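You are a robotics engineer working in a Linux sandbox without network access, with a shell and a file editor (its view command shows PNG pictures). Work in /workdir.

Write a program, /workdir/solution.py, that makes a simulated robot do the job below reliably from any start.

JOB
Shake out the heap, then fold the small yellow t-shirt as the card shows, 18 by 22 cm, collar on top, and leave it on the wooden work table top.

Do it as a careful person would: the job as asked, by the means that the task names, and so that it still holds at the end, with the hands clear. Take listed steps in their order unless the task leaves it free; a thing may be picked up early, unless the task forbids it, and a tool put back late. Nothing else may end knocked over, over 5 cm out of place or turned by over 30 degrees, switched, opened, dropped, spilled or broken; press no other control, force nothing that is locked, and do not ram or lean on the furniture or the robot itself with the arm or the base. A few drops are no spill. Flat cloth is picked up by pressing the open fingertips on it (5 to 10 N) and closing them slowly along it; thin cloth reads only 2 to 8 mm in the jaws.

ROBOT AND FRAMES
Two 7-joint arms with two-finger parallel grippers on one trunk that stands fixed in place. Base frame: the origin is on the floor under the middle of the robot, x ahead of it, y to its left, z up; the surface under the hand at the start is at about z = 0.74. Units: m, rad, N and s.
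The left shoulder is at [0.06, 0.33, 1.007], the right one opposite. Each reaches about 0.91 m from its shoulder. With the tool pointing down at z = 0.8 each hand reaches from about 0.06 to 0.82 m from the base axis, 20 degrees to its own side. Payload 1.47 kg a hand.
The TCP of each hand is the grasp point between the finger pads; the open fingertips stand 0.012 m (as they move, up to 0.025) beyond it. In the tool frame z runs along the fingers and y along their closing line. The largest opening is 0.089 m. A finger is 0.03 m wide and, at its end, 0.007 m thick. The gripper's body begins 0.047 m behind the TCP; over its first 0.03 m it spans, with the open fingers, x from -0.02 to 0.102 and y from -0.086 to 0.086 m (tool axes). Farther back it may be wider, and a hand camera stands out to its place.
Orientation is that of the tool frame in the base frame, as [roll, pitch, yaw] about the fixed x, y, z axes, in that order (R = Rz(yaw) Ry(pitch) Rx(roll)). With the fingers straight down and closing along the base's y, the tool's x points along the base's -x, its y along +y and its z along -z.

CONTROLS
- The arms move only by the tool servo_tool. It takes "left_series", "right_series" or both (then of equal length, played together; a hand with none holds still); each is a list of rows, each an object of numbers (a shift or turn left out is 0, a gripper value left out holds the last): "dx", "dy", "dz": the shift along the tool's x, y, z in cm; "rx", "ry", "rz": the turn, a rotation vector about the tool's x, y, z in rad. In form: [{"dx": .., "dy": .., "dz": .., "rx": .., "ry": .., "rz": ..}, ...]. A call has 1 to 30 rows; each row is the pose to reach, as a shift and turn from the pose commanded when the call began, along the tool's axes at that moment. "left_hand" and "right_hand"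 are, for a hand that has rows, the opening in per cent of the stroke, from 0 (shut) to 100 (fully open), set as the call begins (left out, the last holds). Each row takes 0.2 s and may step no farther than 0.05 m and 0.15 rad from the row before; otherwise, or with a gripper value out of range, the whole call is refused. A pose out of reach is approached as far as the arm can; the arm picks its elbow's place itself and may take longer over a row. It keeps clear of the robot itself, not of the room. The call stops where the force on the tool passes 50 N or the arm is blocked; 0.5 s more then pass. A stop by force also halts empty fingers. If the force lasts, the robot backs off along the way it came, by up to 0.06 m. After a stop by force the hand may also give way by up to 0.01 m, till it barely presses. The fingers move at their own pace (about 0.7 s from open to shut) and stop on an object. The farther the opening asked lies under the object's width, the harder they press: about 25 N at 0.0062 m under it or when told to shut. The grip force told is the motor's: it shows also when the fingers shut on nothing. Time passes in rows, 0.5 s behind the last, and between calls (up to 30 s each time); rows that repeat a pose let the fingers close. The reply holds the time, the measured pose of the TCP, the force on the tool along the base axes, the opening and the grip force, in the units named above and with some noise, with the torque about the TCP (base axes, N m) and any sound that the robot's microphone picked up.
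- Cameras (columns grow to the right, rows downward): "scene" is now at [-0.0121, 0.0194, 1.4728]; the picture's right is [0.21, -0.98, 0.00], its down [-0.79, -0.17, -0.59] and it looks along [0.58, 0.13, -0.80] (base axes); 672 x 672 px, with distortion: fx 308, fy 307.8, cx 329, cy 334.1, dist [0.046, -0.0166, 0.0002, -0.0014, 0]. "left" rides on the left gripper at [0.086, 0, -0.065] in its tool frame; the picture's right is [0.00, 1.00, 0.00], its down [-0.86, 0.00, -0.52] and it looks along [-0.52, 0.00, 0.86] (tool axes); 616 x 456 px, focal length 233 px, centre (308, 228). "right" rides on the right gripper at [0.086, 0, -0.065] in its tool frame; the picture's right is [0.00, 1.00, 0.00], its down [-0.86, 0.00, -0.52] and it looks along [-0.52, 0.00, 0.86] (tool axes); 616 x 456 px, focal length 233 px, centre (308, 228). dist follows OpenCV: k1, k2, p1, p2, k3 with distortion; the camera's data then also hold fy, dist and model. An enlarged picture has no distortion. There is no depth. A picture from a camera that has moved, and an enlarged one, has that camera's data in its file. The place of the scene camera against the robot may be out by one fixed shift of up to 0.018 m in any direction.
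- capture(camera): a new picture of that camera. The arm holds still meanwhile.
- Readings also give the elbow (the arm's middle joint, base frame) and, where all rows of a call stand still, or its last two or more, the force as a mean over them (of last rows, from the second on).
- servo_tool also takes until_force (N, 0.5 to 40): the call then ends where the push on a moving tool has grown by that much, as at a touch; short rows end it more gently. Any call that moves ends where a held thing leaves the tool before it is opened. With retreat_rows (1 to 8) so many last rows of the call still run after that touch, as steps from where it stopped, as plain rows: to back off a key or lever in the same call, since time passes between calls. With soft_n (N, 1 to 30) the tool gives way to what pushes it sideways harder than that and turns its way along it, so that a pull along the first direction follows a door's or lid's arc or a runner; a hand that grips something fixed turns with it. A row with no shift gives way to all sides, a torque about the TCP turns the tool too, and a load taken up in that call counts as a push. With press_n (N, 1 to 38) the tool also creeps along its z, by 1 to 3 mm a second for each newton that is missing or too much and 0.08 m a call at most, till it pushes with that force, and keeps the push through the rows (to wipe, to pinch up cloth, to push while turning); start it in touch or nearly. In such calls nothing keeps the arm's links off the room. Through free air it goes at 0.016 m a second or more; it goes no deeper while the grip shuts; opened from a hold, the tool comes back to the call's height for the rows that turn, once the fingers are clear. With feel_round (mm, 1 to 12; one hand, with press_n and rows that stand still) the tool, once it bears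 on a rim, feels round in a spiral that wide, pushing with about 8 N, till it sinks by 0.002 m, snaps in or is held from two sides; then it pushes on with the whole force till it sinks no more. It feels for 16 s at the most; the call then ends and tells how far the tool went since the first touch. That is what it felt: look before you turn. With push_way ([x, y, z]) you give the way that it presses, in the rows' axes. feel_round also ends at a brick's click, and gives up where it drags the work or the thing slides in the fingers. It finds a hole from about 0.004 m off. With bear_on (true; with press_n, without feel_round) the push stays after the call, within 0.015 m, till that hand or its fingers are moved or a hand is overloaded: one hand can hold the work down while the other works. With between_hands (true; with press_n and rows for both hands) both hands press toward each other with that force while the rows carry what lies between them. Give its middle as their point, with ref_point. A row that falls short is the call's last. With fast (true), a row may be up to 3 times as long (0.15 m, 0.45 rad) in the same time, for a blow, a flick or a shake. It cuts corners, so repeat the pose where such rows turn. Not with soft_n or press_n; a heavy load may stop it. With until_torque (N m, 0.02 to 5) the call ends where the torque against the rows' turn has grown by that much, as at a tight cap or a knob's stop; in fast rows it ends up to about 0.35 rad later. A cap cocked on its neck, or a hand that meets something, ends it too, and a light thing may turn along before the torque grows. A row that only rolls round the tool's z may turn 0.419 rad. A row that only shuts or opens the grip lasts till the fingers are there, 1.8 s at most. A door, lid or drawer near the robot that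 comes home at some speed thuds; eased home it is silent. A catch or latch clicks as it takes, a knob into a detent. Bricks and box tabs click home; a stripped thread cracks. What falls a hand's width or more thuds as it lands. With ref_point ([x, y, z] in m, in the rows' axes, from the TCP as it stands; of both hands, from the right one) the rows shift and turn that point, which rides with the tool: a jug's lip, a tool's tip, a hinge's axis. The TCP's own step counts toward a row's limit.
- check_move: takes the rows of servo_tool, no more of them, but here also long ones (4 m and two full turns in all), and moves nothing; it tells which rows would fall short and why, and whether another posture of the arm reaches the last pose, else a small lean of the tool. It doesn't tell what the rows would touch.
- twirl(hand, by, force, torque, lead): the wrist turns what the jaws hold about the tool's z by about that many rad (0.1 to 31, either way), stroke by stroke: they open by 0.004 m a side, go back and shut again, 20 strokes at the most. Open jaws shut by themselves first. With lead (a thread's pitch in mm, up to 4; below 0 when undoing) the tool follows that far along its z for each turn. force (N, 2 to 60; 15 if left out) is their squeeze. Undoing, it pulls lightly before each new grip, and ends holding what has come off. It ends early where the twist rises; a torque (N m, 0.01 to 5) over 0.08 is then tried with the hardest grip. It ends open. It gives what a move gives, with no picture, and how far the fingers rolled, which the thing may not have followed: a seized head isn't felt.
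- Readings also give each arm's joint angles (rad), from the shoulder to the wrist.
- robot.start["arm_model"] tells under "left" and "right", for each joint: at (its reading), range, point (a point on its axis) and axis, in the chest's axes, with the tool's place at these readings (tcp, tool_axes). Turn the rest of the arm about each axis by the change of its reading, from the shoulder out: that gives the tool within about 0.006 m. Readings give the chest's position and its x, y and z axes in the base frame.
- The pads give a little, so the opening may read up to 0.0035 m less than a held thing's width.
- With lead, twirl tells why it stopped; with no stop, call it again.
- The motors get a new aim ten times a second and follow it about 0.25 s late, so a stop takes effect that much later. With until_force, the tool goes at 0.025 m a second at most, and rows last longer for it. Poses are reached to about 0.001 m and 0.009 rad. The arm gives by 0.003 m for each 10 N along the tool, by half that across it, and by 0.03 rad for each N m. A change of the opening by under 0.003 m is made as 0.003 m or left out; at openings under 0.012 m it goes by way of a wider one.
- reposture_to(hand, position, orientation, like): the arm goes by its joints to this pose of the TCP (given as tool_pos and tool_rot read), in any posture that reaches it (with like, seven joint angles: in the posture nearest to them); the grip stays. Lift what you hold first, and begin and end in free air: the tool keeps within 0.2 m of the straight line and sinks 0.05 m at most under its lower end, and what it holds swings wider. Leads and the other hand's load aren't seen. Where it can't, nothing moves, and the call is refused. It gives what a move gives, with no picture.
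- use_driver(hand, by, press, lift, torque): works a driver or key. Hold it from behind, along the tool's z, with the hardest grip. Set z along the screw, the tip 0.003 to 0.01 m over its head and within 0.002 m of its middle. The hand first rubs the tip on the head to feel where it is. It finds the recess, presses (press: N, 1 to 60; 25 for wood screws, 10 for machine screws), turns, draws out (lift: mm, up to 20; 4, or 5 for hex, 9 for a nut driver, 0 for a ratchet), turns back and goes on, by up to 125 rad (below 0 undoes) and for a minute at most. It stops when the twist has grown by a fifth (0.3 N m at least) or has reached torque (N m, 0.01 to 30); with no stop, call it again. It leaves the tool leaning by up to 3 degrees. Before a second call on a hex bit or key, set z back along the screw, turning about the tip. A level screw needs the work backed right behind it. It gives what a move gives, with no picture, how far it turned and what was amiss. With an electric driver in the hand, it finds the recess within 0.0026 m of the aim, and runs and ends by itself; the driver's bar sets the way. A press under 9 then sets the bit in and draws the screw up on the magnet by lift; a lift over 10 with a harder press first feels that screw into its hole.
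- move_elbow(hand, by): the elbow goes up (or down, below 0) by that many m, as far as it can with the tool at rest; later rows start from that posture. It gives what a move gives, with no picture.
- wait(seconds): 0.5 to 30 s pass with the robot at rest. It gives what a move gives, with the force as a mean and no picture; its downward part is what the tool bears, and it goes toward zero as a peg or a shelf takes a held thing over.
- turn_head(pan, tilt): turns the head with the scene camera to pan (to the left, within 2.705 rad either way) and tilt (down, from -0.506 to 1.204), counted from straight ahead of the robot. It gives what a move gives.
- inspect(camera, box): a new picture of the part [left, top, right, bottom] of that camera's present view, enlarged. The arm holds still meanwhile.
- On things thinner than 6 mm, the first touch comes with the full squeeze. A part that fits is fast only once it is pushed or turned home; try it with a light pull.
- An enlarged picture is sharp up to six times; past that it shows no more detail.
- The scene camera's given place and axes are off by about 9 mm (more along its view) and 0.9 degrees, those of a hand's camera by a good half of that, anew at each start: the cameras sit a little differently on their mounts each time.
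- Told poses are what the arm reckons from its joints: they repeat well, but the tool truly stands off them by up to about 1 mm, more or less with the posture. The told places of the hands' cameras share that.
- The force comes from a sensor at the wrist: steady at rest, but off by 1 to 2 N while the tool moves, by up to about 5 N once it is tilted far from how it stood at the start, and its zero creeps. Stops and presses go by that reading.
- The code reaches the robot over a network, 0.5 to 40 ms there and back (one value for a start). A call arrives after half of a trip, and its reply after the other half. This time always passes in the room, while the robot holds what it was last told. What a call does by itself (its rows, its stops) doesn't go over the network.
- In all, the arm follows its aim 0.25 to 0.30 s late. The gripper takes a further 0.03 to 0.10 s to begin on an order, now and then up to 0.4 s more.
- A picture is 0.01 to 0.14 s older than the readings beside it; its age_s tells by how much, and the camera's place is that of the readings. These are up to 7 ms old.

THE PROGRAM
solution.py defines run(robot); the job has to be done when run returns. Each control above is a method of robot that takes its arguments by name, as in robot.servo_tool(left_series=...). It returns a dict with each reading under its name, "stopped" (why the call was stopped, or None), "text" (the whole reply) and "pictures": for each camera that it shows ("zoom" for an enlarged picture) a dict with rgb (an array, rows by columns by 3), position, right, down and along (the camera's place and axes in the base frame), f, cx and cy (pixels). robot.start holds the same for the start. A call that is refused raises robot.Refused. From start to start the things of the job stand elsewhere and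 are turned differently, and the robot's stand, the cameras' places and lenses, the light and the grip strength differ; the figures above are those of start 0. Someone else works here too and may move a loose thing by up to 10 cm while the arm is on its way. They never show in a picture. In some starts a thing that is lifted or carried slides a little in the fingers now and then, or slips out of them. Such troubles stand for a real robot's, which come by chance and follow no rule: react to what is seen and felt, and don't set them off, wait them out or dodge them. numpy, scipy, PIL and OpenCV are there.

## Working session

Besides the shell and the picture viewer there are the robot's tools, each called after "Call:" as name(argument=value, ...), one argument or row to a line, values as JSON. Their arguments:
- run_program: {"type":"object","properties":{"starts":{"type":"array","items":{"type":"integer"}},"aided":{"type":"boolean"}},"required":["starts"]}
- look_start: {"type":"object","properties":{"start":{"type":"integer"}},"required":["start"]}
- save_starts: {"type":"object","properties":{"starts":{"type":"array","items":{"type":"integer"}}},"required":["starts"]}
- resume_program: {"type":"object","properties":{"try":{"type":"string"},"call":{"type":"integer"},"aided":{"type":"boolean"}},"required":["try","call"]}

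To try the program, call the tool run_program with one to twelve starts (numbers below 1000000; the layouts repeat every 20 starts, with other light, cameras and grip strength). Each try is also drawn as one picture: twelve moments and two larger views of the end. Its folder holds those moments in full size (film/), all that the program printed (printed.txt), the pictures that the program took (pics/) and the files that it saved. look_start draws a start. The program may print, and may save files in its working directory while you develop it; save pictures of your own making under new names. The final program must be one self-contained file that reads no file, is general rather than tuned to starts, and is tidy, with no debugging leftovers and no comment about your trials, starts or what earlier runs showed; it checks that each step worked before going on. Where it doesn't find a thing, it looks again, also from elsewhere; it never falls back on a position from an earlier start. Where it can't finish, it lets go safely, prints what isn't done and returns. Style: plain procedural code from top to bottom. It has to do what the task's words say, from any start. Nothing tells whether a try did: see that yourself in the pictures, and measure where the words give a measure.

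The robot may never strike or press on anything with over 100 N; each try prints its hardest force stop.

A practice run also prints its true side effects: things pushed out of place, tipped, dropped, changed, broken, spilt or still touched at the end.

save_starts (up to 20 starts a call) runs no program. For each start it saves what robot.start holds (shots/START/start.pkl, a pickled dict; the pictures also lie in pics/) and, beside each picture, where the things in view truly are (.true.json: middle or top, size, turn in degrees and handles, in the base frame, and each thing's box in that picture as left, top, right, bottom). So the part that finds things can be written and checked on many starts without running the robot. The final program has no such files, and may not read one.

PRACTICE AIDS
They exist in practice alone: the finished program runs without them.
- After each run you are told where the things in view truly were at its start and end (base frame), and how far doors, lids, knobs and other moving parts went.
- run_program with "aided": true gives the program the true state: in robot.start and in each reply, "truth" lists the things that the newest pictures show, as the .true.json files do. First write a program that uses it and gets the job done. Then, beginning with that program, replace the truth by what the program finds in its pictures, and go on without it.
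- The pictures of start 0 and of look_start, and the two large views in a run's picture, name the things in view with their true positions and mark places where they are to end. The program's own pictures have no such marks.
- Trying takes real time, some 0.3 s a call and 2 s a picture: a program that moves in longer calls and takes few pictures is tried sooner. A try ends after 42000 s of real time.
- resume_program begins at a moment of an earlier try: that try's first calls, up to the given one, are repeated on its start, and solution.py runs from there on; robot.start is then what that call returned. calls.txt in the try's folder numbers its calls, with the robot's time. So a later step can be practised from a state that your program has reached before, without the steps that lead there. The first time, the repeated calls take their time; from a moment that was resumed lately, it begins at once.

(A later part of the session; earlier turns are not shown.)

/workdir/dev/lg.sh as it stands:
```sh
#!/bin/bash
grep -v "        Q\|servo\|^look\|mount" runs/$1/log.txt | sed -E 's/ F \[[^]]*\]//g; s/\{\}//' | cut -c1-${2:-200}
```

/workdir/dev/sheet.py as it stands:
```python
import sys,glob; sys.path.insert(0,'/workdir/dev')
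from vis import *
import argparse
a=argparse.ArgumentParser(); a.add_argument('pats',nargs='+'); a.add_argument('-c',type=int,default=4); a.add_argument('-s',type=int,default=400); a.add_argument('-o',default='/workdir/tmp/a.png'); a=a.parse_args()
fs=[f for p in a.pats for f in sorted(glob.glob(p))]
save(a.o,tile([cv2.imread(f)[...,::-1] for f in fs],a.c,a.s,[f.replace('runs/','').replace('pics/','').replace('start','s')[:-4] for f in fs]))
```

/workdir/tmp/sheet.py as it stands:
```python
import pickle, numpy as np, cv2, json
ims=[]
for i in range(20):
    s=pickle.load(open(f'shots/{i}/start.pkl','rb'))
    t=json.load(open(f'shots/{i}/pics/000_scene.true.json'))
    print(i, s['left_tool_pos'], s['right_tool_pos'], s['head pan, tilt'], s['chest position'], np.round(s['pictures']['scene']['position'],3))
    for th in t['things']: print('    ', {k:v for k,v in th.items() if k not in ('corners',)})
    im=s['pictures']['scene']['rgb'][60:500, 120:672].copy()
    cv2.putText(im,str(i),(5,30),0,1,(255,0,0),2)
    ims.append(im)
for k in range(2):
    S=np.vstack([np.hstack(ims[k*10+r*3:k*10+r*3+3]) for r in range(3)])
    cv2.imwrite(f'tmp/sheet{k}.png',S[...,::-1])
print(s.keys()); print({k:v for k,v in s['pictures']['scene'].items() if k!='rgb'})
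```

View /workdir/tmp/a.png

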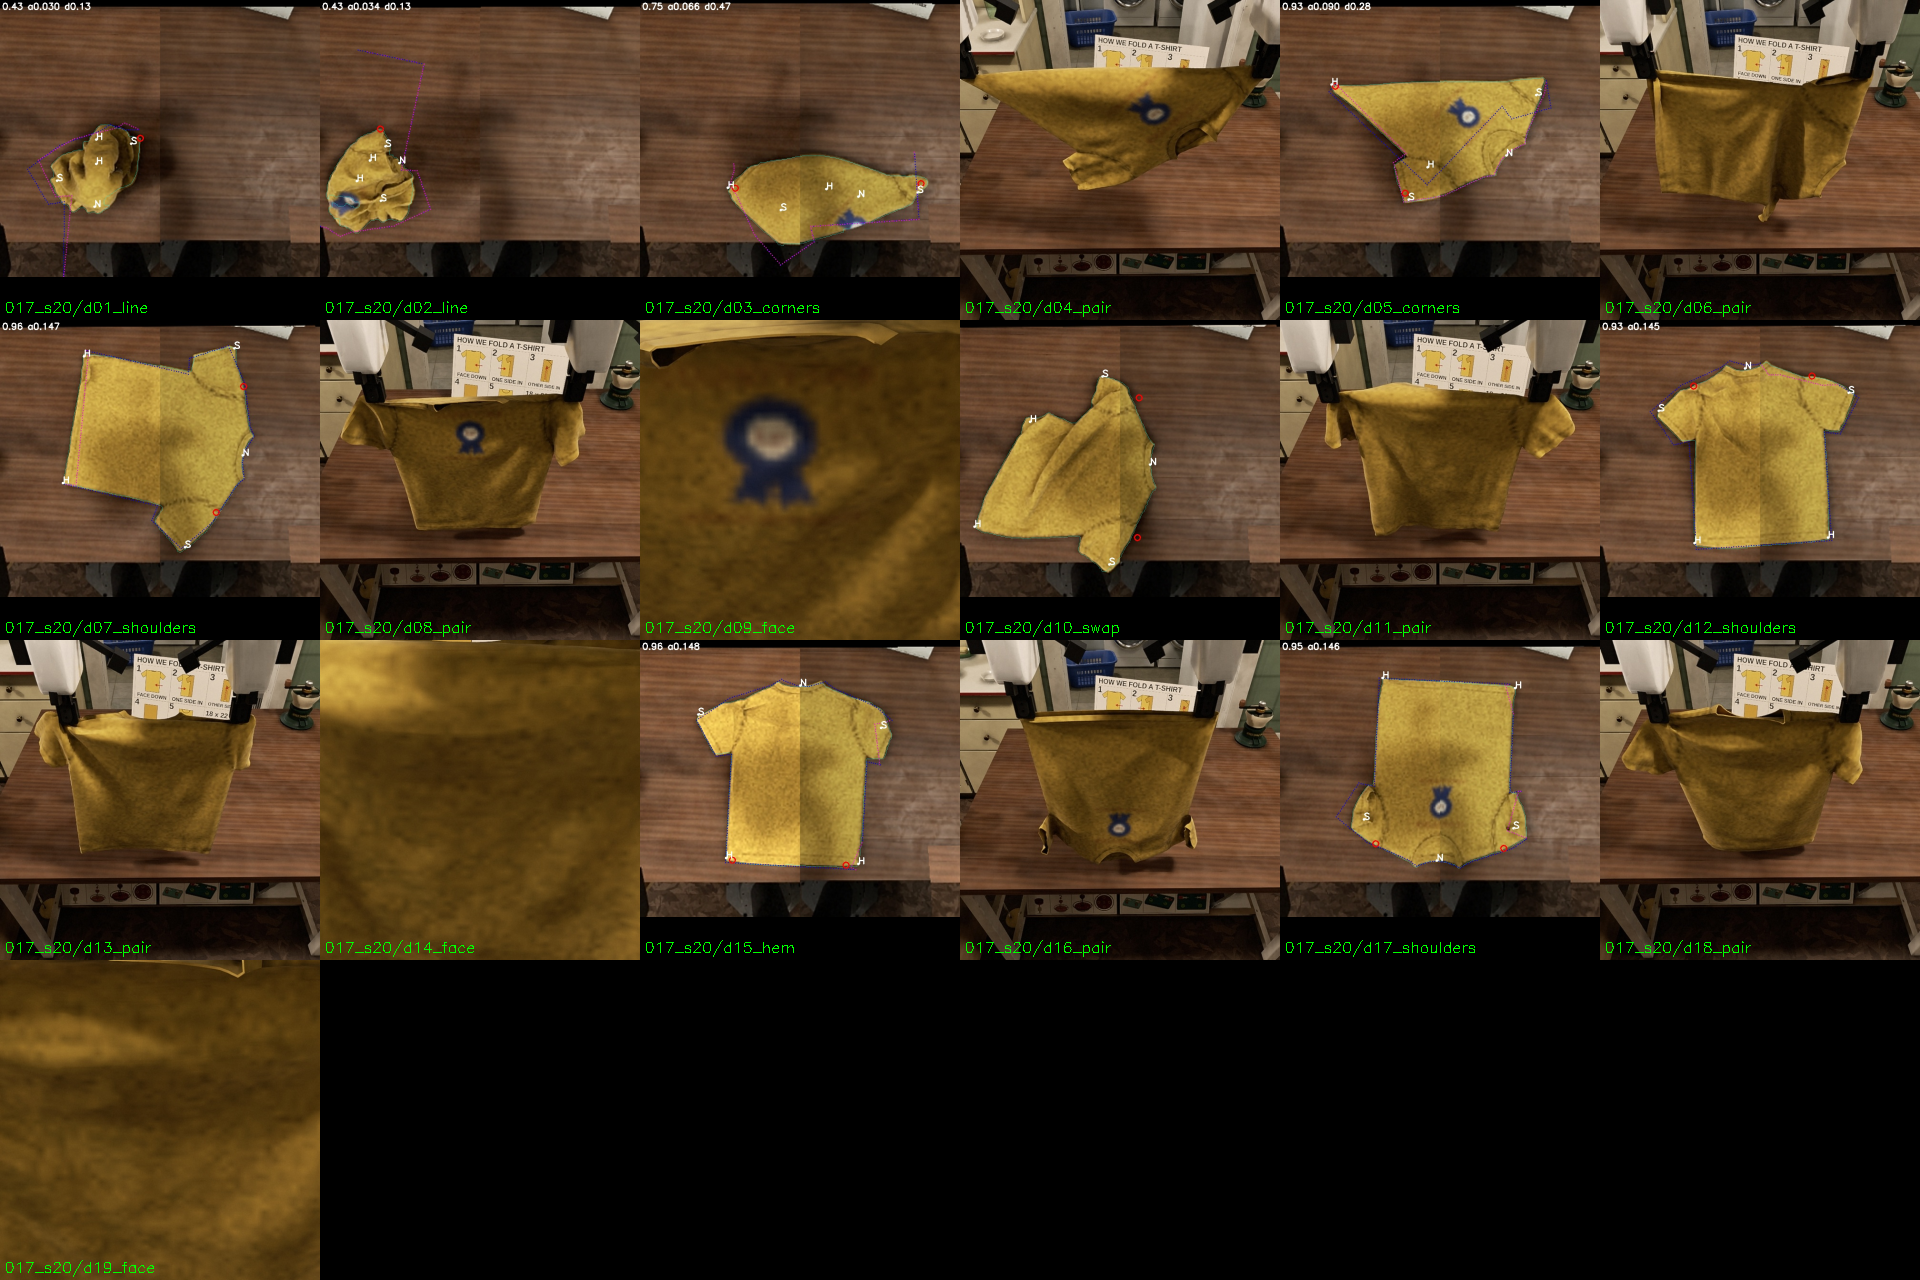

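```bash
cd /workdir; python3 dev/sheet.py 'runs/017_start21/d*[^e].jpg' 'runs/017_start21/d*[^c]e.jpg' -c 6 -s 320; python3 - <<'E'
import re
s=open('/workdir/dev/sheet.py').read()
s=s.replace("fs=[f for p in a.pats for f in sorted(glob.glob(p))]","fs=[f for p in a.pats for f in sorted(glob.glob(p)) if not f.endswith('_face.jpg')]")
open('/workdir/dev/sheet.py','w').write(s)
E
python3 dev/sheet.py 'runs/017_start21/d*.jpg' -c 6 -s 320
```

```text
(no output)
```

View /workdir/tmp/a.png

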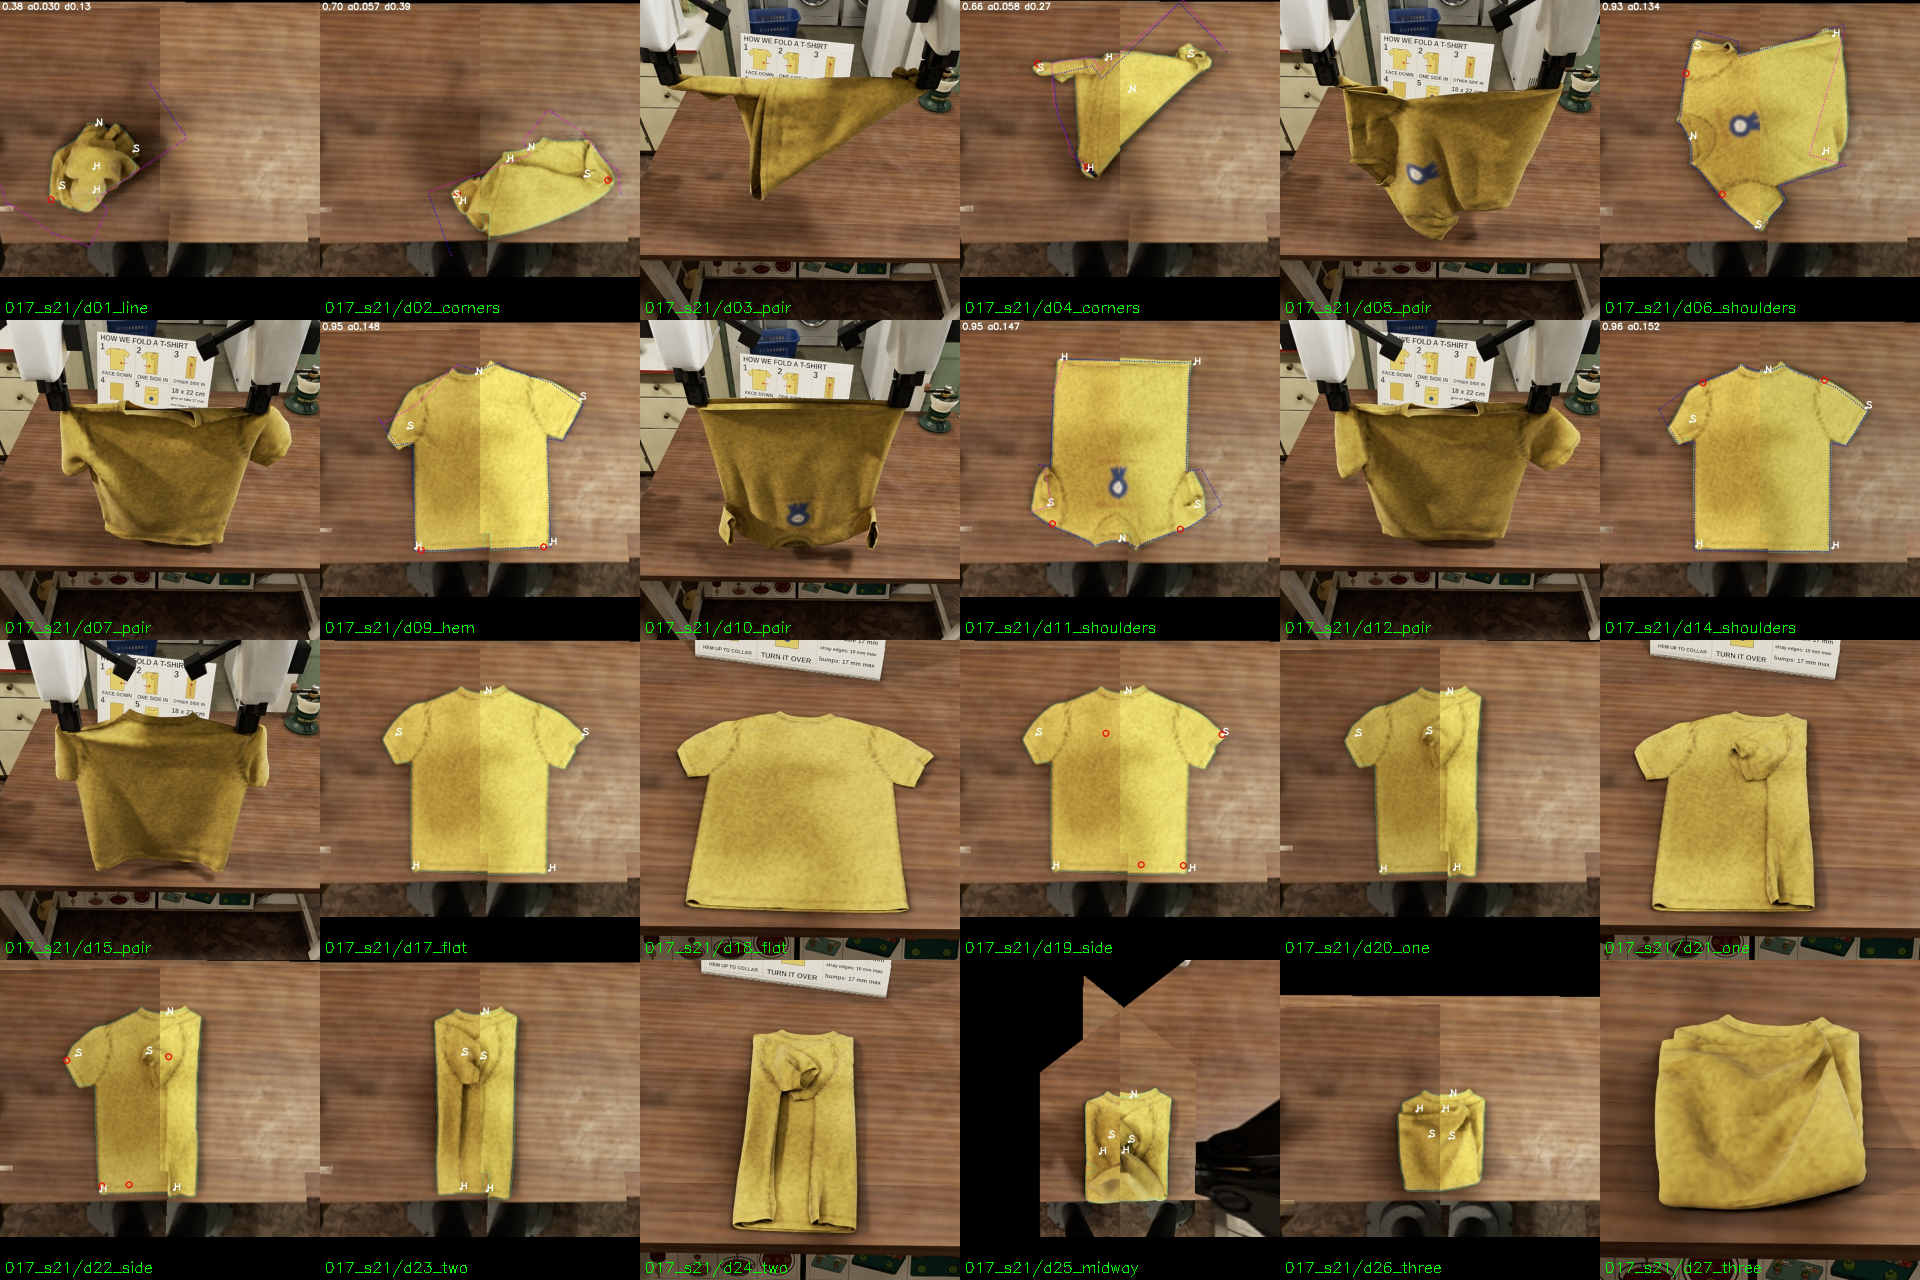

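```bash
cd /workdir; for s in 21 22; do echo "--- $s"; dev/lg.sh 017_start$s 220 | sed -n '/## flat/,$p'; done
```

```text
--- 21
## flat frame [0.425, 0.005] -0.012
   L [0.16, 0.161, 0.163, 0.163, 0.163, 0.164, 0.164, 0.164, 0.164, 0.165, 0.165, 0.165, 0.163, 0.212, 0.224, 0.232, 0.228, 0.214, 0.199, 0.177, 0.139, 0.083]
   R [-0.164, -0.163, -0.163, -0.163, -0.163, -0.162, -0.164, -0.164, -0.164, -0.165, -0.165, -0.165, -0.165, -0.216, -0.228, -0.234, -0.248, -0.232, -0.211, -0.183, -0.131, -0.085]
   near [-0.003, -0.003, -0.004, -0.004, -0.0, 0.002, 0.001, 0.001, 0.001]
   far [0.431, 0.443, 0.436, 0.432, 0.432, 0.436, 0.445, 0.437, 0.429]
   side left u 0.017 jaws 0.154 width 0.09
   side right u 0.33 jaws 0.242 width 0.09
  pressed t 207.6 | l [0.444, -0.149, 0.744] w 0.0364 | r [0.756, -0.242, 0.742] w 0.036
     T H [[0.431, -0.164, 0.748], [0.437, 0.161, 0.752]] S [[0.755, 0.2, 0.741], [0.756, -0.244, 0.741]] N [0.854, -0.012, 0.742] open 0.99 top 0.761 
  closed t 209.1 | l [0.446, -0.149, 0.744] w 0.0032 | r [0.756, -0.24, 0.743] w 0.0024
     T H [[0.433, -0.149, 0.751], [0.429, 0.143, 0.752]] S [[0.753, 0.201, 0.741], [0.758, -0.241, 0.742]] N [0.854, -0.013, 0.742] open 0.98 top 0.761 
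  folded t 213.0 | l [0.445, -0.05, 0.762] w 0.0032 | r [0.759, 0.034, 0.762] w 0.0024
     T H [[0.431, -0.048, 0.764], [0.429, 0.143, 0.752]] S [[0.753, 0.201, 0.741], [0.761, 0.034, 0.762]] N [0.853, -0.015, 0.742] open 0.73 top 0.783 
  released t 216.3 | l [0.429, 0.011, 0.843] w 0.0405 | r [0.736, 0.074, 0.845] w 0.0405
     T H [[0.433, -0.032, 0.758], [0.429, 0.143, 0.752]] S [[0.753, 0.201, 0.741], [0.758, 0.033, 0.753]] N [0.853, -0.015, 0.742] open 0.73 top 0.768 
REPOSTURE left [-0.787, 0.496, 1.511, 1.515, -0.71, 1.347, 0.728]
     T H [[0.433, -0.032, 0.758], [0.429, 0.143, 0.752]] S [[0.753, 0.201, 0.741], [0.758, 0.033, 0.753]] N [0.853, -0.015, 0.742] open 0.73 top 0.768 
## one frame [0.425, -0.014] 0.037
   L [0.159, 0.163, 0.164, 0.163, 0.164, 0.164, 0.163, 0.164, 0.163, 0.163, 0.164, 0.163, 0.162, 0.209, 0.219, 0.228, 0.229, 0.219, 0.202, 0.179, 0.126, 0.077]
   R [-0.073, -0.076, -0.077, -0.077, -0.08, -0.081, -0.082, -0.078, -0.079, -0.08, -0.081, -0.083, -0.084, -0.085, -0.088, -0.09, -0.091, -0.094, -0.097, -0.099, -0.102, -0.075]
   near [0.075, -0.012, -0.009, -0.011, 0.0, 0.001, 0.002, 0.0, 0.001]
   far [0.427, 0.438, 0.433, 0.43, 0.43, 0.437, 0.446, 0.437, 0.428]
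   crease [-0.073, -0.094] 0.005
   side right u 0.021 jaws 0.152 width 0.106
   side left u 0.322 jaws 0.225 width 0.09
  pressed t 230.8 | l [0.743, 0.224, 0.744] w 0.036 | r [0.443, 0.141, 0.743] w 0.036
     T H [[0.433, -0.032, 0.758], [0.43, 0.143, 0.752]] S [[0.754, 0.199, 0.741], [0.758, 0.033, 0.753]] N [0.853, -0.015, 0.742] open 0.73 top 0.768 
  closed t 232.8 | l [0.743, 0.223, 0.745] w 0.0015 | r [0.445, 0.141, 0.743] w 0.0024
     T H [[0.43, -0.015, 0.758], [0.432, 0.141, 0.752]] S [[0.755, 0.212, 0.741], [0.756, 0.043, 0.751]] N [0.852, -0.005, 0.742] open 0.73 top 0.767 
  folded t 236.8 | l [0.751, -0.019, 0.767] w 0.0015 | r [0.445, 0.074, 0.762] w 0.0024
     T H [[0.43, -0.016, 0.758], [0.43, 0.07, 0.766]] S [[0.75, -0.006, 0.765], [0.755, 0.042, 0.75]] N [0.852, -0.005, 0.742] open 0.53 top 0.782 
  released t 239.4 | l [0.731, -0.06, 0.852] w 0.0396 | r [0.43, 0.012, 0.843] w 0.0396
     T H [[0.43, -0.016, 0.758], [0.435, 0.046, 0.757]] S [[0.746, -0.002, 0.763], [0.755, 0.043, 0.749]] N [0.852, -0.005, 0.742] open 0.54 top 0.781 
REPOSTURE right [-0.737, 0.332, 1.316, 1.531, -0.503, 1.258, 0.616]
     T H [[0.43, -0.016, 0.758], [0.435, 0.046, 0.757]] S [[0.746, -0.002, 0.763], [0.755, 0.043, 0.749]] N [0.852, -0.005, 0.742] open 0.54 top 0.781 
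## two frame [0.42, 0.014] -0.011
   L [0.091, 0.091, 0.091, 0.093, 0.094, 0.092, 0.092, 0.092, 0.093, 0.091, 0.093, 0.093, 0.095, 0.094, 0.096, 0.096, 0.096, 0.099, 0.099, 0.101, 0.101, 0.073]
   R [-0.087, -0.089, -0.091, -0.093, -0.092, -0.092, -0.094, -0.094, -0.093, -0.093, -0.093, -0.095, -0.095, -0.094, -0.094, -0.096, -0.096, -0.098, -0.097, -0.099, -0.101, -0.089]
   near [-0.009, -0.011, -0.009, 0.003, 0.001, 0.002, 0.002, -0.002, -0.002]
   far [0.433, 0.443, 0.437, 0.433, 0.433, 0.436, 0.444, 0.436, 0.426]
   widths [0.18, 0.195]
  pressed t 250.9 | l [0.424, 0.072, 0.744] w 0.0355 | r [0.423, -0.045, 0.744] w 0.0352
     T H [[0.434, -0.008, 0.756], [0.436, 0.046, 0.752]] S [[0.746, -0.002, 0.763], [0.755, 0.043, 0.749]] N [0.852, -0.005, 0.742] open 0.54 top 0.781 
  closed t 252.9 | l [0.426, 0.072, 0.746] w 0.002 | r [0.423, -0.044, 0.745] w 0.0024
     T H [[0.42, -0.005, 0.757], [0.424, 0.047, 0.753]] S [[0.73, -0.009, 0.763], [0.741, 0.036, 0.749]] N [0.836, -0.016, 0.742] open 0.54 top 0.781 
   collar seen 0.267
  folded t 259.2 | l [0.615, 0.073, 0.772] w 0.002 | r [0.614, -0.047, 0.772] w 0.0024
     T H [[0.622, -0.006, 0.763], [0.62, 0.05, 0.762]] S [[0.555, -0.022, 0.76], [0.56, 0.026, 0.747]] N [0.657, -0.023, 0.742] open 0.29 top 0.79 
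  released t 261.9 | l [0.65, 0.077, 0.861] w 0.0399 | r [0.649, -0.051, 0.862] w 0.0405
     T H [[0.621, -0.006, 0.747], [0.621, 0.056, 0.757]] S [[0.555, -0.021, 0.76], [0.56, 0.026, 0.748]] N [0.657, -0.023, 0.742] open 0.3 top 0.789 
     T H [[0.621, -0.006, 0.747], [0.621, 0.056, 0.757]] S [[0.555, -0.021, 0.76], [0.56, 0.026, 0.748]] N [0.657, -0.023, 0.742] open 0.3 top 0.789 
## three frame [0.43, -0.003] 0.01
   L [0.09, 0.093, 0.097, 0.101, 0.103, 0.103, 0.102, 0.104, 0.104, 0.1, 0.094]
   R [-0.065, -0.095, -0.099, -0.099, -0.101, -0.104, -0.102, -0.104, -0.104, -0.106, -0.105]
   near [0.015, 0.009, 0.005, 0.003, -0.001, -0.0, -0.0, -0.0, 0.0]
   far [0.231, 0.239, 0.231, 0.227, 0.229, 0.234, 0.242, 0.228, 0.22]
   widths [0.19, 0.212] length 0.242
FAULT the hem does not lie at the collar
RESULT ['the hem does not lie at the collar']
end 271.6 15:46:07
--- 22
## flat frame [0.443, 0.006] -0.026
   L [0.161, 0.164, 0.164, 0.165, 0.163, 0.164, 0.164, 0.165, 0.164, 0.164, 0.165, 0.163, 0.164, 0.216, 0.229, 0.243, 0.242, 0.224, 0.199, 0.157, 0.108, 0.072]
   R [-0.165, -0.164, -0.164, -0.163, -0.165, -0.164, -0.164, -0.165, -0.165, -0.164, -0.164, -0.163, -0.165, -0.212, -0.221, -0.231, -0.245, -0.234, -0.207, -0.179, -0.126, -0.08]
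   near [0.002, 0.002, 0.001, 0.001, 0.0, -0.001, -0.003, -0.002, -0.002]
   far [0.428, 0.44, 0.433, 0.427, 0.426, 0.43, 0.437, 0.437, 0.424]
   side left u 0.019 jaws 0.155 width 0.09
   side right u 0.333 jaws 0.238 width 0.09
  pressed t 153.4 | l [0.46, -0.148, 0.792] w 0.0352 | r [0.771, -0.241, 0.77] w 0.0356
     T H [[0.443, -0.162, 0.743], [0.447, 0.162, 0.752]] S [[0.778, 0.231, 0.741], [0.772, -0.24, 0.741]] N [0.868, -0.009, 0.742] open 1.0 top 0.756 
MISSED
  missed t 155.0 | l [0.461, -0.147, 0.784] w 0.0 | r [0.773, -0.241, 0.761] w 0.0
     T H [[0.443, -0.162, 0.743], [0.447, 0.162, 0.752]] S [[0.778, 0.231, 0.741], [0.772, -0.24, 0.741]] N [0.868, -0.009, 0.742] open 1.0 top 0.756 
  released t 157.9 | l [0.461, -0.148, 0.8] w 0.0492 | r [0.77, -0.24, 0.81] w 0.0492
     T H [[0.443, -0.162, 0.743], [0.447, 0.162, 0.752]] S [[0.778, 0.231, 0.741], [0.772, -0.24, 0.741]] N [0.868, -0.009, 0.742] open 1.0 top 0.756 
     T H [[0.443, -0.162, 0.743], [0.447, 0.162, 0.752]] S [[0.778, 0.231, 0.741], [0.772, -0.24, 0.741]] N [0.868, -0.009, 0.742] open 1.0 top 0.756 
## flat frame [0.443, 0.006] -0.027
   L [0.161, 0.164, 0.164, 0.165, 0.163, 0.164, 0.164, 0.163, 0.164, 0.164, 0.165, 0.163, 0.164, 0.216, 0.231, 0.243, 0.242, 0.222, 0.199, 0.153, 0.106, 0.07]
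   R [-0.163, -0.165, -0.164, -0.163, -0.165, -0.164, -0.164, -0.163, -0.165, -0.164, -0.164, -0.163, -0.164, -0.212, -0.221, -0.231, -0.244, -0.234, -0.207, -0.179, -0.126, -0.08]
   near [0.002, 0.002, 0.001, 0.001, 0.0, -0.003, -0.003, -0.002, -0.002]
   far [0.428, 0.44, 0.433, 0.427, 0.426, 0.43, 0.439, 0.437, 0.424]
   side left u 0.021 jaws 0.148 width 0.09
   side right u 0.334 jaws 0.231 width 0.09
  pressed t 165.9 | l [0.466, -0.141, 0.744] w 0.0356 | r [0.775, -0.231, 0.743] w 0.036
     T H [[0.443, -0.162, 0.741], [0.447, 0.162, 0.752]] S [[0.778, 0.231, 0.741], [0.776, -0.242, 0.741]] N [0.868, -0.009, 0.742] open 1.0 top 0.756 
  closed t 171.9 | l [0.467, -0.141, 0.744] w 0.0044 | r [0.776, -0.23, 0.744] w 0.0024
     T H [[0.445, -0.144, 0.741], [0.442, 0.149, 0.752]] S [[0.779, 0.231, 0.741], [0.778, -0.23, 0.742]] N [0.867, -0.011, 0.742] open 1.0 top 0.756 
  folded t 175.5 | l [0.465, -0.056, 0.763] w 0.0024 | r [0.78, 0.02, 0.762] w 0.0024
     T H [[0.444, -0.061, 0.754], [0.442, 0.151, 0.752]] S [[0.779, 0.231, 0.741], [0.782, 0.019, 0.761]] N [0.866, -0.012, 0.742] open 0.75 top 0.777 
  released t 178.1 | l [0.449, 0.006, 0.844] w 0.0396 | r [0.756, 0.06, 0.845] w 0.0396
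     T H [[0.445, -0.048, 0.768], [0.442, 0.151, 0.752]] S [[0.779, 0.231, 0.741], [0.774, 0.036, 0.761]] N [0.866, -0.012, 0.742] open 0.76 top 0.768 
REPOSTURE left [-1.644, -0.382, 1.735, 1.552, 0.349, 1.201, 0.091]
     T H [[0.445, -0.048, 0.768], [0.442, 0.151, 0.752]] S [[0.779, 0.231, 0.741], [0.774, 0.036, 0.761]] N [0.866, -0.012, 0.742] open 0.76 top 0.768 
## one frame [0.439, -0.005] -0.012
   L [0.16, 0.162, 0.165, 0.165, 0.165, 0.163, 0.163, 0.164, 0.164, 0.164, 0.164, 0.165, 0.165, 0.217, 0.229, 0.242, 0.25, 0.232, 0.208, 0.169, 0.113, 0.075]
   R [-0.086, -0.088, -0.09, -0.089, -0.091, -0.091, -0.091, -0.09, -0.088, -0.086, -0.086, -0.085, -0.083, -0.081, -0.081, -0.082, -0.082, -0.084, -0.084, -0.085, -0.083, -0.071]
   near [-0.001, 0.001, -0.003, 0.003, 0.002, 0.002, -0.0, -0.0, -0.001]
   far [0.425, 0.441, 0.435, 0.429, 0.429, 0.432, 0.44, 0.44, 0.428]
   crease [-0.092, -0.081] 0.004
   side right u 0.017 jaws 0.151 width 0.089
   side left u 0.33 jaws 0.243 width 0.097
  pressed t 192.4 | l [0.775, 0.235, 0.743] w 0.0352 | r [0.461, 0.147, 0.743] w 0.036
     T H [[0.445, -0.048, 0.768], [0.443, 0.149, 0.753]] S [[0.786, 0.233, 0.741], [0.774, 0.036, 0.761]] N [0.866, -0.012, 0.742] open 0.76 top 0.768 
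  closed t 194.0 | l [0.776, 0.234, 0.743] w 0.0016 | r [0.463, 0.147, 0.743] w 0.0024
     T H [[0.441, -0.034, 0.768], [0.448, 0.147, 0.755]] S [[0.789, 0.236, 0.741], [0.77, 0.048, 0.76]] N [0.862, -0.003, 0.742] open 0.75 top 0.768 
  folded t 197.4 | l [0.773, -0.028, 0.772] w 0.0016 | r [0.459, 0.049, 0.763] w 0.0024
     T H [[0.441, -0.036, 0.768], [0.441, 0.045, 0.769]] S [[0.786, -0.024, 0.777], [0.769, 0.035, 0.761]] N [0.862, -0.003, 0.742] open 0.52 top 0.785 
  released t 200.0 | l [0.747, -0.068, 0.852] w 0.0396 | r [0.442, -0.012, 0.844] w 0.0396
     T H [[0.441, -0.036, 0.768], [0.441, 0.04, 0.755]] S [[0.78, -0.03, 0.768], [0.769, 0.038, 0.76]] N [0.862, -0.003, 0.742] open 0.52 top 0.786 
REPOSTURE right [-1.791, -0.253, 1.99, 1.545, 0.159, 1.182, 0.209]
     T H [[0.441, -0.036, 0.768], [0.441, 0.04, 0.755]] S [[0.78, -0.03, 0.768], [0.769, 0.038, 0.76]] N [0.862, -0.003, 0.742] open 0.52 top 0.786 
## two frame [0.435, 0.009] -0.007
   L [0.092, 0.094, 0.092, 0.094, 0.094, 0.095, 0.093, 0.093, 0.093, 0.093, 0.093, 0.093, 0.092, 0.092, 0.092, 0.09, 0.09, 0.09, 0.088, 0.085, 0.083, 0.069]
   R [-0.09, -0.092, -0.094, -0.094, -0.096, -0.096, -0.095, -0.095, -0.095, -0.093, -0.093, -0.091, -0.09, -0.088, -0.088, -0.09, -0.09, -0.09, -0.092, -0.091, -0.091, -0.075]
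   near [-0.001, 0.003, -0.001, 0.004, 0.002, 0.002, -0.0, -0.002, -0.002]
   far [0.427, 0.439, 0.431, 0.428, 0.428, 0.432, 0.442, 0.434, 0.42]
   widths [0.191, 0.179]
  pressed t 211.7 | l [0.444, 0.067, 0.745] w 0.0356 | r [0.443, -0.049, 0.745] w 0.0356
     T H [[0.447, -0.035, 0.762], [0.441, 0.041, 0.755]] S [[0.78, -0.03, 0.768], [0.769, 0.038, 0.76]] N [0.862, -0.003, 0.742] open 0.52 top 0.786 
  closed t 213.7 | l [0.445, 0.067, 0.747] w 0.0032 | r [0.444, -0.049, 0.746] w 0.0036
     T H [[0.444, -0.034, 0.765], [0.436, 0.044, 0.76]] S [[0.769, -0.028, 0.768], [0.758, 0.04, 0.76]] N [0.852, -0.002, 0.742] open 0.51 top 0.786 
   collar seen 0.257
  folded t 219.8 | l [0.61, 0.067, 0.772] w 0.0032 | r [0.61, -0.051, 0.773] w 0.0036
     T H [[0.61, -0.036, 0.792], [0.615, 0.044, 0.784]] S [[0.584, -0.03, 0.751], [0.566, 0.04, 0.754]] N [0.655, -0.001, 0.742] open 0.27 top 0.792 
  released t 222.5 | l [0.646, 0.072, 0.862] w 0.04 | r [0.645, -0.057, 0.861] w 0.0404
     T H [[0.643, -0.031, 0.744], [0.635, 0.047, 0.755]] S [[0.581, -0.031, 0.754], [0.565, 0.04, 0.755]] N [0.655, -0.001, 0.742] open 0.28 top 0.787 
     T H [[0.643, -0.031, 0.744], [0.635, 0.047, 0.755]] S [[0.581, -0.031, 0.754], [0.565, 0.04, 0.755]] N [0.655, -0.001, 0.742] open 0.28 top 0.787 
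## three frame [0.443, 0.014] -0.026
   L [0.092, 0.092, 0.091, 0.091, 0.094, 0.092, 0.095, 0.095, 0.094, 0.088, 0.077]
   R [-0.09, -0.092, -0.091, -0.091, -0.092, -0.092, -0.093, -0.095, -0.094, -0.094, -0.085]
   near [0.002, 0.002, 0.001, 0.001, 0.0, -0.003, -0.003, -0.004, -0.004]
   far [0.212, 0.224, 0.217, 0.215, 0.214, 0.218, 0.227, 0.219, 0.206]
   widths [0.181, 0.19] length 0.227
  pressed t 233.0 | l [0.623, 0.068, 0.746] w 0.0444 | r [0.619, -0.049, 0.746] w 0.0448
     T H [[0.643, -0.031, 0.744], [0.634, 0.046, 0.749]] S [[0.582, -0.029, 0.746], [0.565, 0.04, 0.754]] N [0.655, -0.001, 0.742] open 0.28 top 0.777 
  closed t 235.6 | l [0.623, 0.065, 0.748] w 0.0084 | r [0.62, -0.047, 0.748] w 0.0052
     T H [[0.623, -0.033, 0.747], [0.629, 0.045, 0.749]] S [[0.593, -0.028, 0.747], [0.578, 0.038, 0.753]] N [0.654, 0.006, 0.748] open 0.24 top 0.777 
  hanging t 238.3 | l [0.729, 0.066, 0.983] w 0.0076 | r [0.725, -0.054, 0.983] w 0.0048
     T H [[0.729, -0.039, 0.983], [0.733, 0.047, 0.984]] S [[0.736, -0.037, 0.94], [0.73, 0.037, 0.921]] N [0.756, 0.01, 0.996] open 0.09 top 1.011 
  turned t 241.7 | l [0.51, 0.072, 0.762] w 0.008 | r [0.506, -0.046, 0.763] w 0.0048
     T H [[0.51, -0.031, 0.764], [0.514, 0.052, 0.764]] S [[0.549, -0.029, 0.758], [0.573, 0.047, 0.753]] N [0.532, 0.018, 0.784] open 0.22 top 0.801 
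  released t 244.5 | l [0.457, 0.078, 0.848] w 0.0492 | r [0.454, -0.049, 0.85] w 0.0488
     T H [[0.482, -0.032, 0.763], [0.475, 0.047, 0.76]] S [[0.55, -0.03, 0.758], [0.574, 0.047, 0.753]] N [0.481, 0.012, 0.752] open 0.26 top 0.782 
     T H [[0.482, -0.032, 0.763], [0.475, 0.047, 0.76]] S [[0.55, -0.03, 0.758], [0.574, 0.047, 0.753]] N [0.481, 0.012, 0.752] open 0.26 top 0.782 
## four frame [0.465, 0.018] -0.023
   L [0.09, 0.092, 0.093, 0.093, 0.093, 0.09, 0.088, 0.093, 0.095, 0.09, -0.07]
   R [-0.088, -0.092, -0.094, -0.093, -0.093, -0.092, -0.092, -0.093, -0.093, -0.092, -0.082]
   near [-0.001, -0.001, -0.003, -0.002, -0.0, 0.003, 0.005, 0.004, 0.004]
   far [0.21, 0.207, 0.207, 0.206, 0.204, 0.201, 0.199, 0.198, 0.194]
     T H [[0.479, -0.032, 0.752], [0.471, 0.045, 0.757]] S [[0.552, -0.03, 0.753], [0.571, 0.049, 0.753]] N [0.483, 0.011, 0.746] open 0.27 top 0.778 
## end frame [0.465, 0.017] -0.022
   L [0.093, 0.093, 0.093, 0.094, 0.092, 0.093, 0.091, 0.092, 0.094, 0.094, 0.019]
   R [-0.09, -0.091, -0.093, -0.092, -0.092, -0.093, -0.093, -0.093, -0.092, -0.092, -0.089]
   near [-0.0, -0.001, -0.001, -0.002, -0.0, 0.002, 0.003, 0.003, 0.004]
   far [0.214, 0.213, 0.213, 0.213, 0.212, 0.21, 0.207, 0.203, 0.198]
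   END widths [0.186, 0.185] length 0.217 stray 0.002 skew 0.013 rosette [0.155, -0.003]
RESULT []
end 264.9 15:47:04
```

```bash
cd /workdir; python3 dev/sheet.py 'runs/017_start22/d*.jpg' -c 6 -s 320
```

```text
(no output)
```

View /workdir/tmp/a.png

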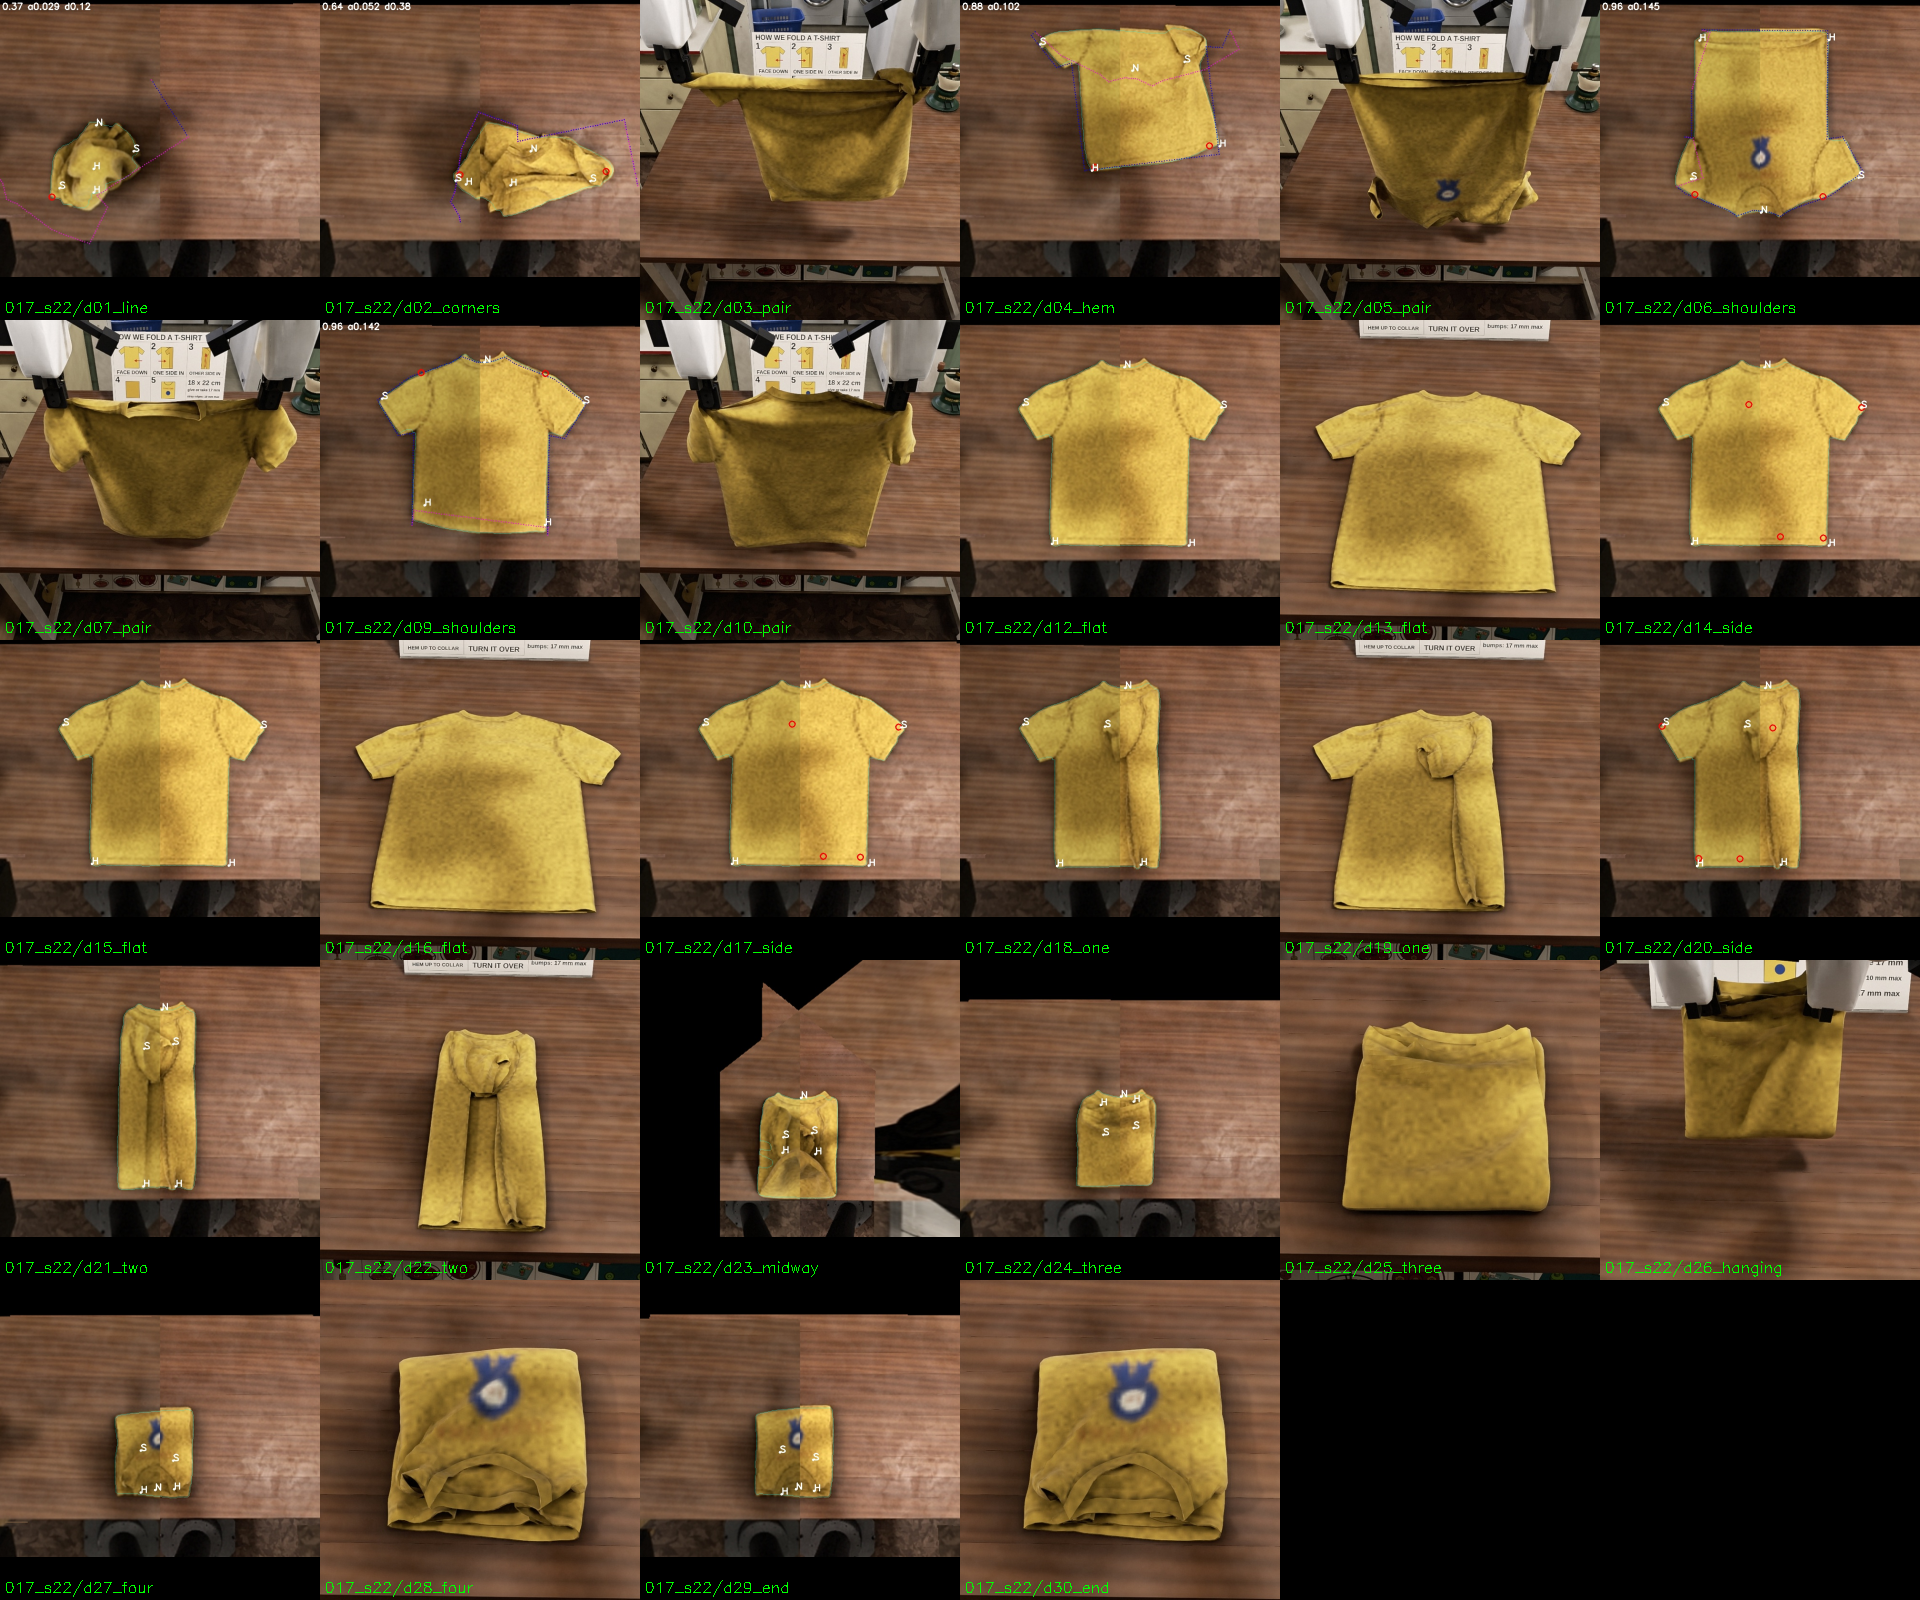

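```bash
cd /workdir; python3 dev/sheet.py 'runs/017_start23/d*.jpg' -c 7 -s 280;  python3 dev/sheet.py 'runs/017_start24/d*.jpg' -c 7 -s 280 -o tmp/b.png; sed -n '/## flat/,/missed/p' runs/017_start22/log.txt | grep -v " T H" | head -24 | cut -c1-200
```

```text
## flat frame [0.443, 0.006] -0.026
   L [0.161, 0.164, 0.164, 0.165, 0.163, 0.164, 0.164, 0.165, 0.164, 0.164, 0.165, 0.163, 0.164, 0.216, 0.229, 0.243, 0.242, 0.224, 0.199, 0.157, 0.108, 0.072]
   R [-0.165, -0.164, -0.164, -0.163, -0.165, -0.164, -0.164, -0.165, -0.165, -0.164, -0.164, -0.163, -0.165, -0.212, -0.221, -0.231, -0.245, -0.234, -0.207, -0.179, -0.126, -0.08]
   near [0.002, 0.002, 0.001, 0.001, 0.0, -0.001, -0.003, -0.002, -0.002]
   far [0.428, 0.44, 0.433, 0.427, 0.426, 0.43, 0.437, 0.437, 0.424]
   side left u 0.019 jaws 0.155 width 0.09
   side right u 0.333 jaws 0.238 width 0.09
      servo 5 rows 2.7 s 11 real  MISS 0.018 GAP 0.133
      servo 4 rows 2.8 s 12 real  MISS 0.053 GAP 0.138
      servo 4 rows 1.3 s 7 real   GAP 0.134
  pressed t 153.4 | l [0.46, -0.148, 0.792] F [0.0, 0.3, -0.3] w 0.0352 | r [0.771, -0.241, 0.77] F [0.2, 0.3, 0.2] w 0.0356
        Q [1.557, 0.871, -0.888, 1.56, 0.698, 1.005, 0.471] [0.384, 1.091, -0.508, 0.972, 0.487, 1.103, -0.038]
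      servo 3 rows 1.6 s 11 real   GAP 0.135
MISSED
  missed t 155.0 | l [0.461, -0.147, 0.784] F [-0.4, 0.1, 0.1] w 0.0 | r [0.773, -0.241, 0.761] F [0.1, 0.3, 0.1] w 0.0
## flat frame [0.443, 0.006] -0.027
   L [0.161, 0.164, 0.164, 0.165, 0.163, 0.164, 0.164, 0.163, 0.164, 0.164, 0.165, 0.163, 0.164, 0.216, 0.231, 0.243, 0.242, 0.222, 0.199, 0.153, 0.106, 0.07]
   R [-0.163, -0.165, -0.164, -0.163, -0.165, -0.164, -0.164, -0.163, -0.165, -0.164, -0.164, -0.163, -0.164, -0.212, -0.221, -0.231, -0.244, -0.234, -0.207, -0.179, -0.126, -0.08]
   near [0.002, 0.002, 0.001, 0.001, 0.0, -0.003, -0.003, -0.002, -0.002]
   far [0.428, 0.44, 0.433, 0.427, 0.426, 0.43, 0.439, 0.437, 0.424]
   side left u 0.021 jaws 0.148 width 0.09
   side right u 0.334 jaws 0.231 width 0.09
      servo 5 rows 1.9 s 7 real   GAP 0.135
      servo 4 rows 1.6 s 18 real   GAP 0.137
```

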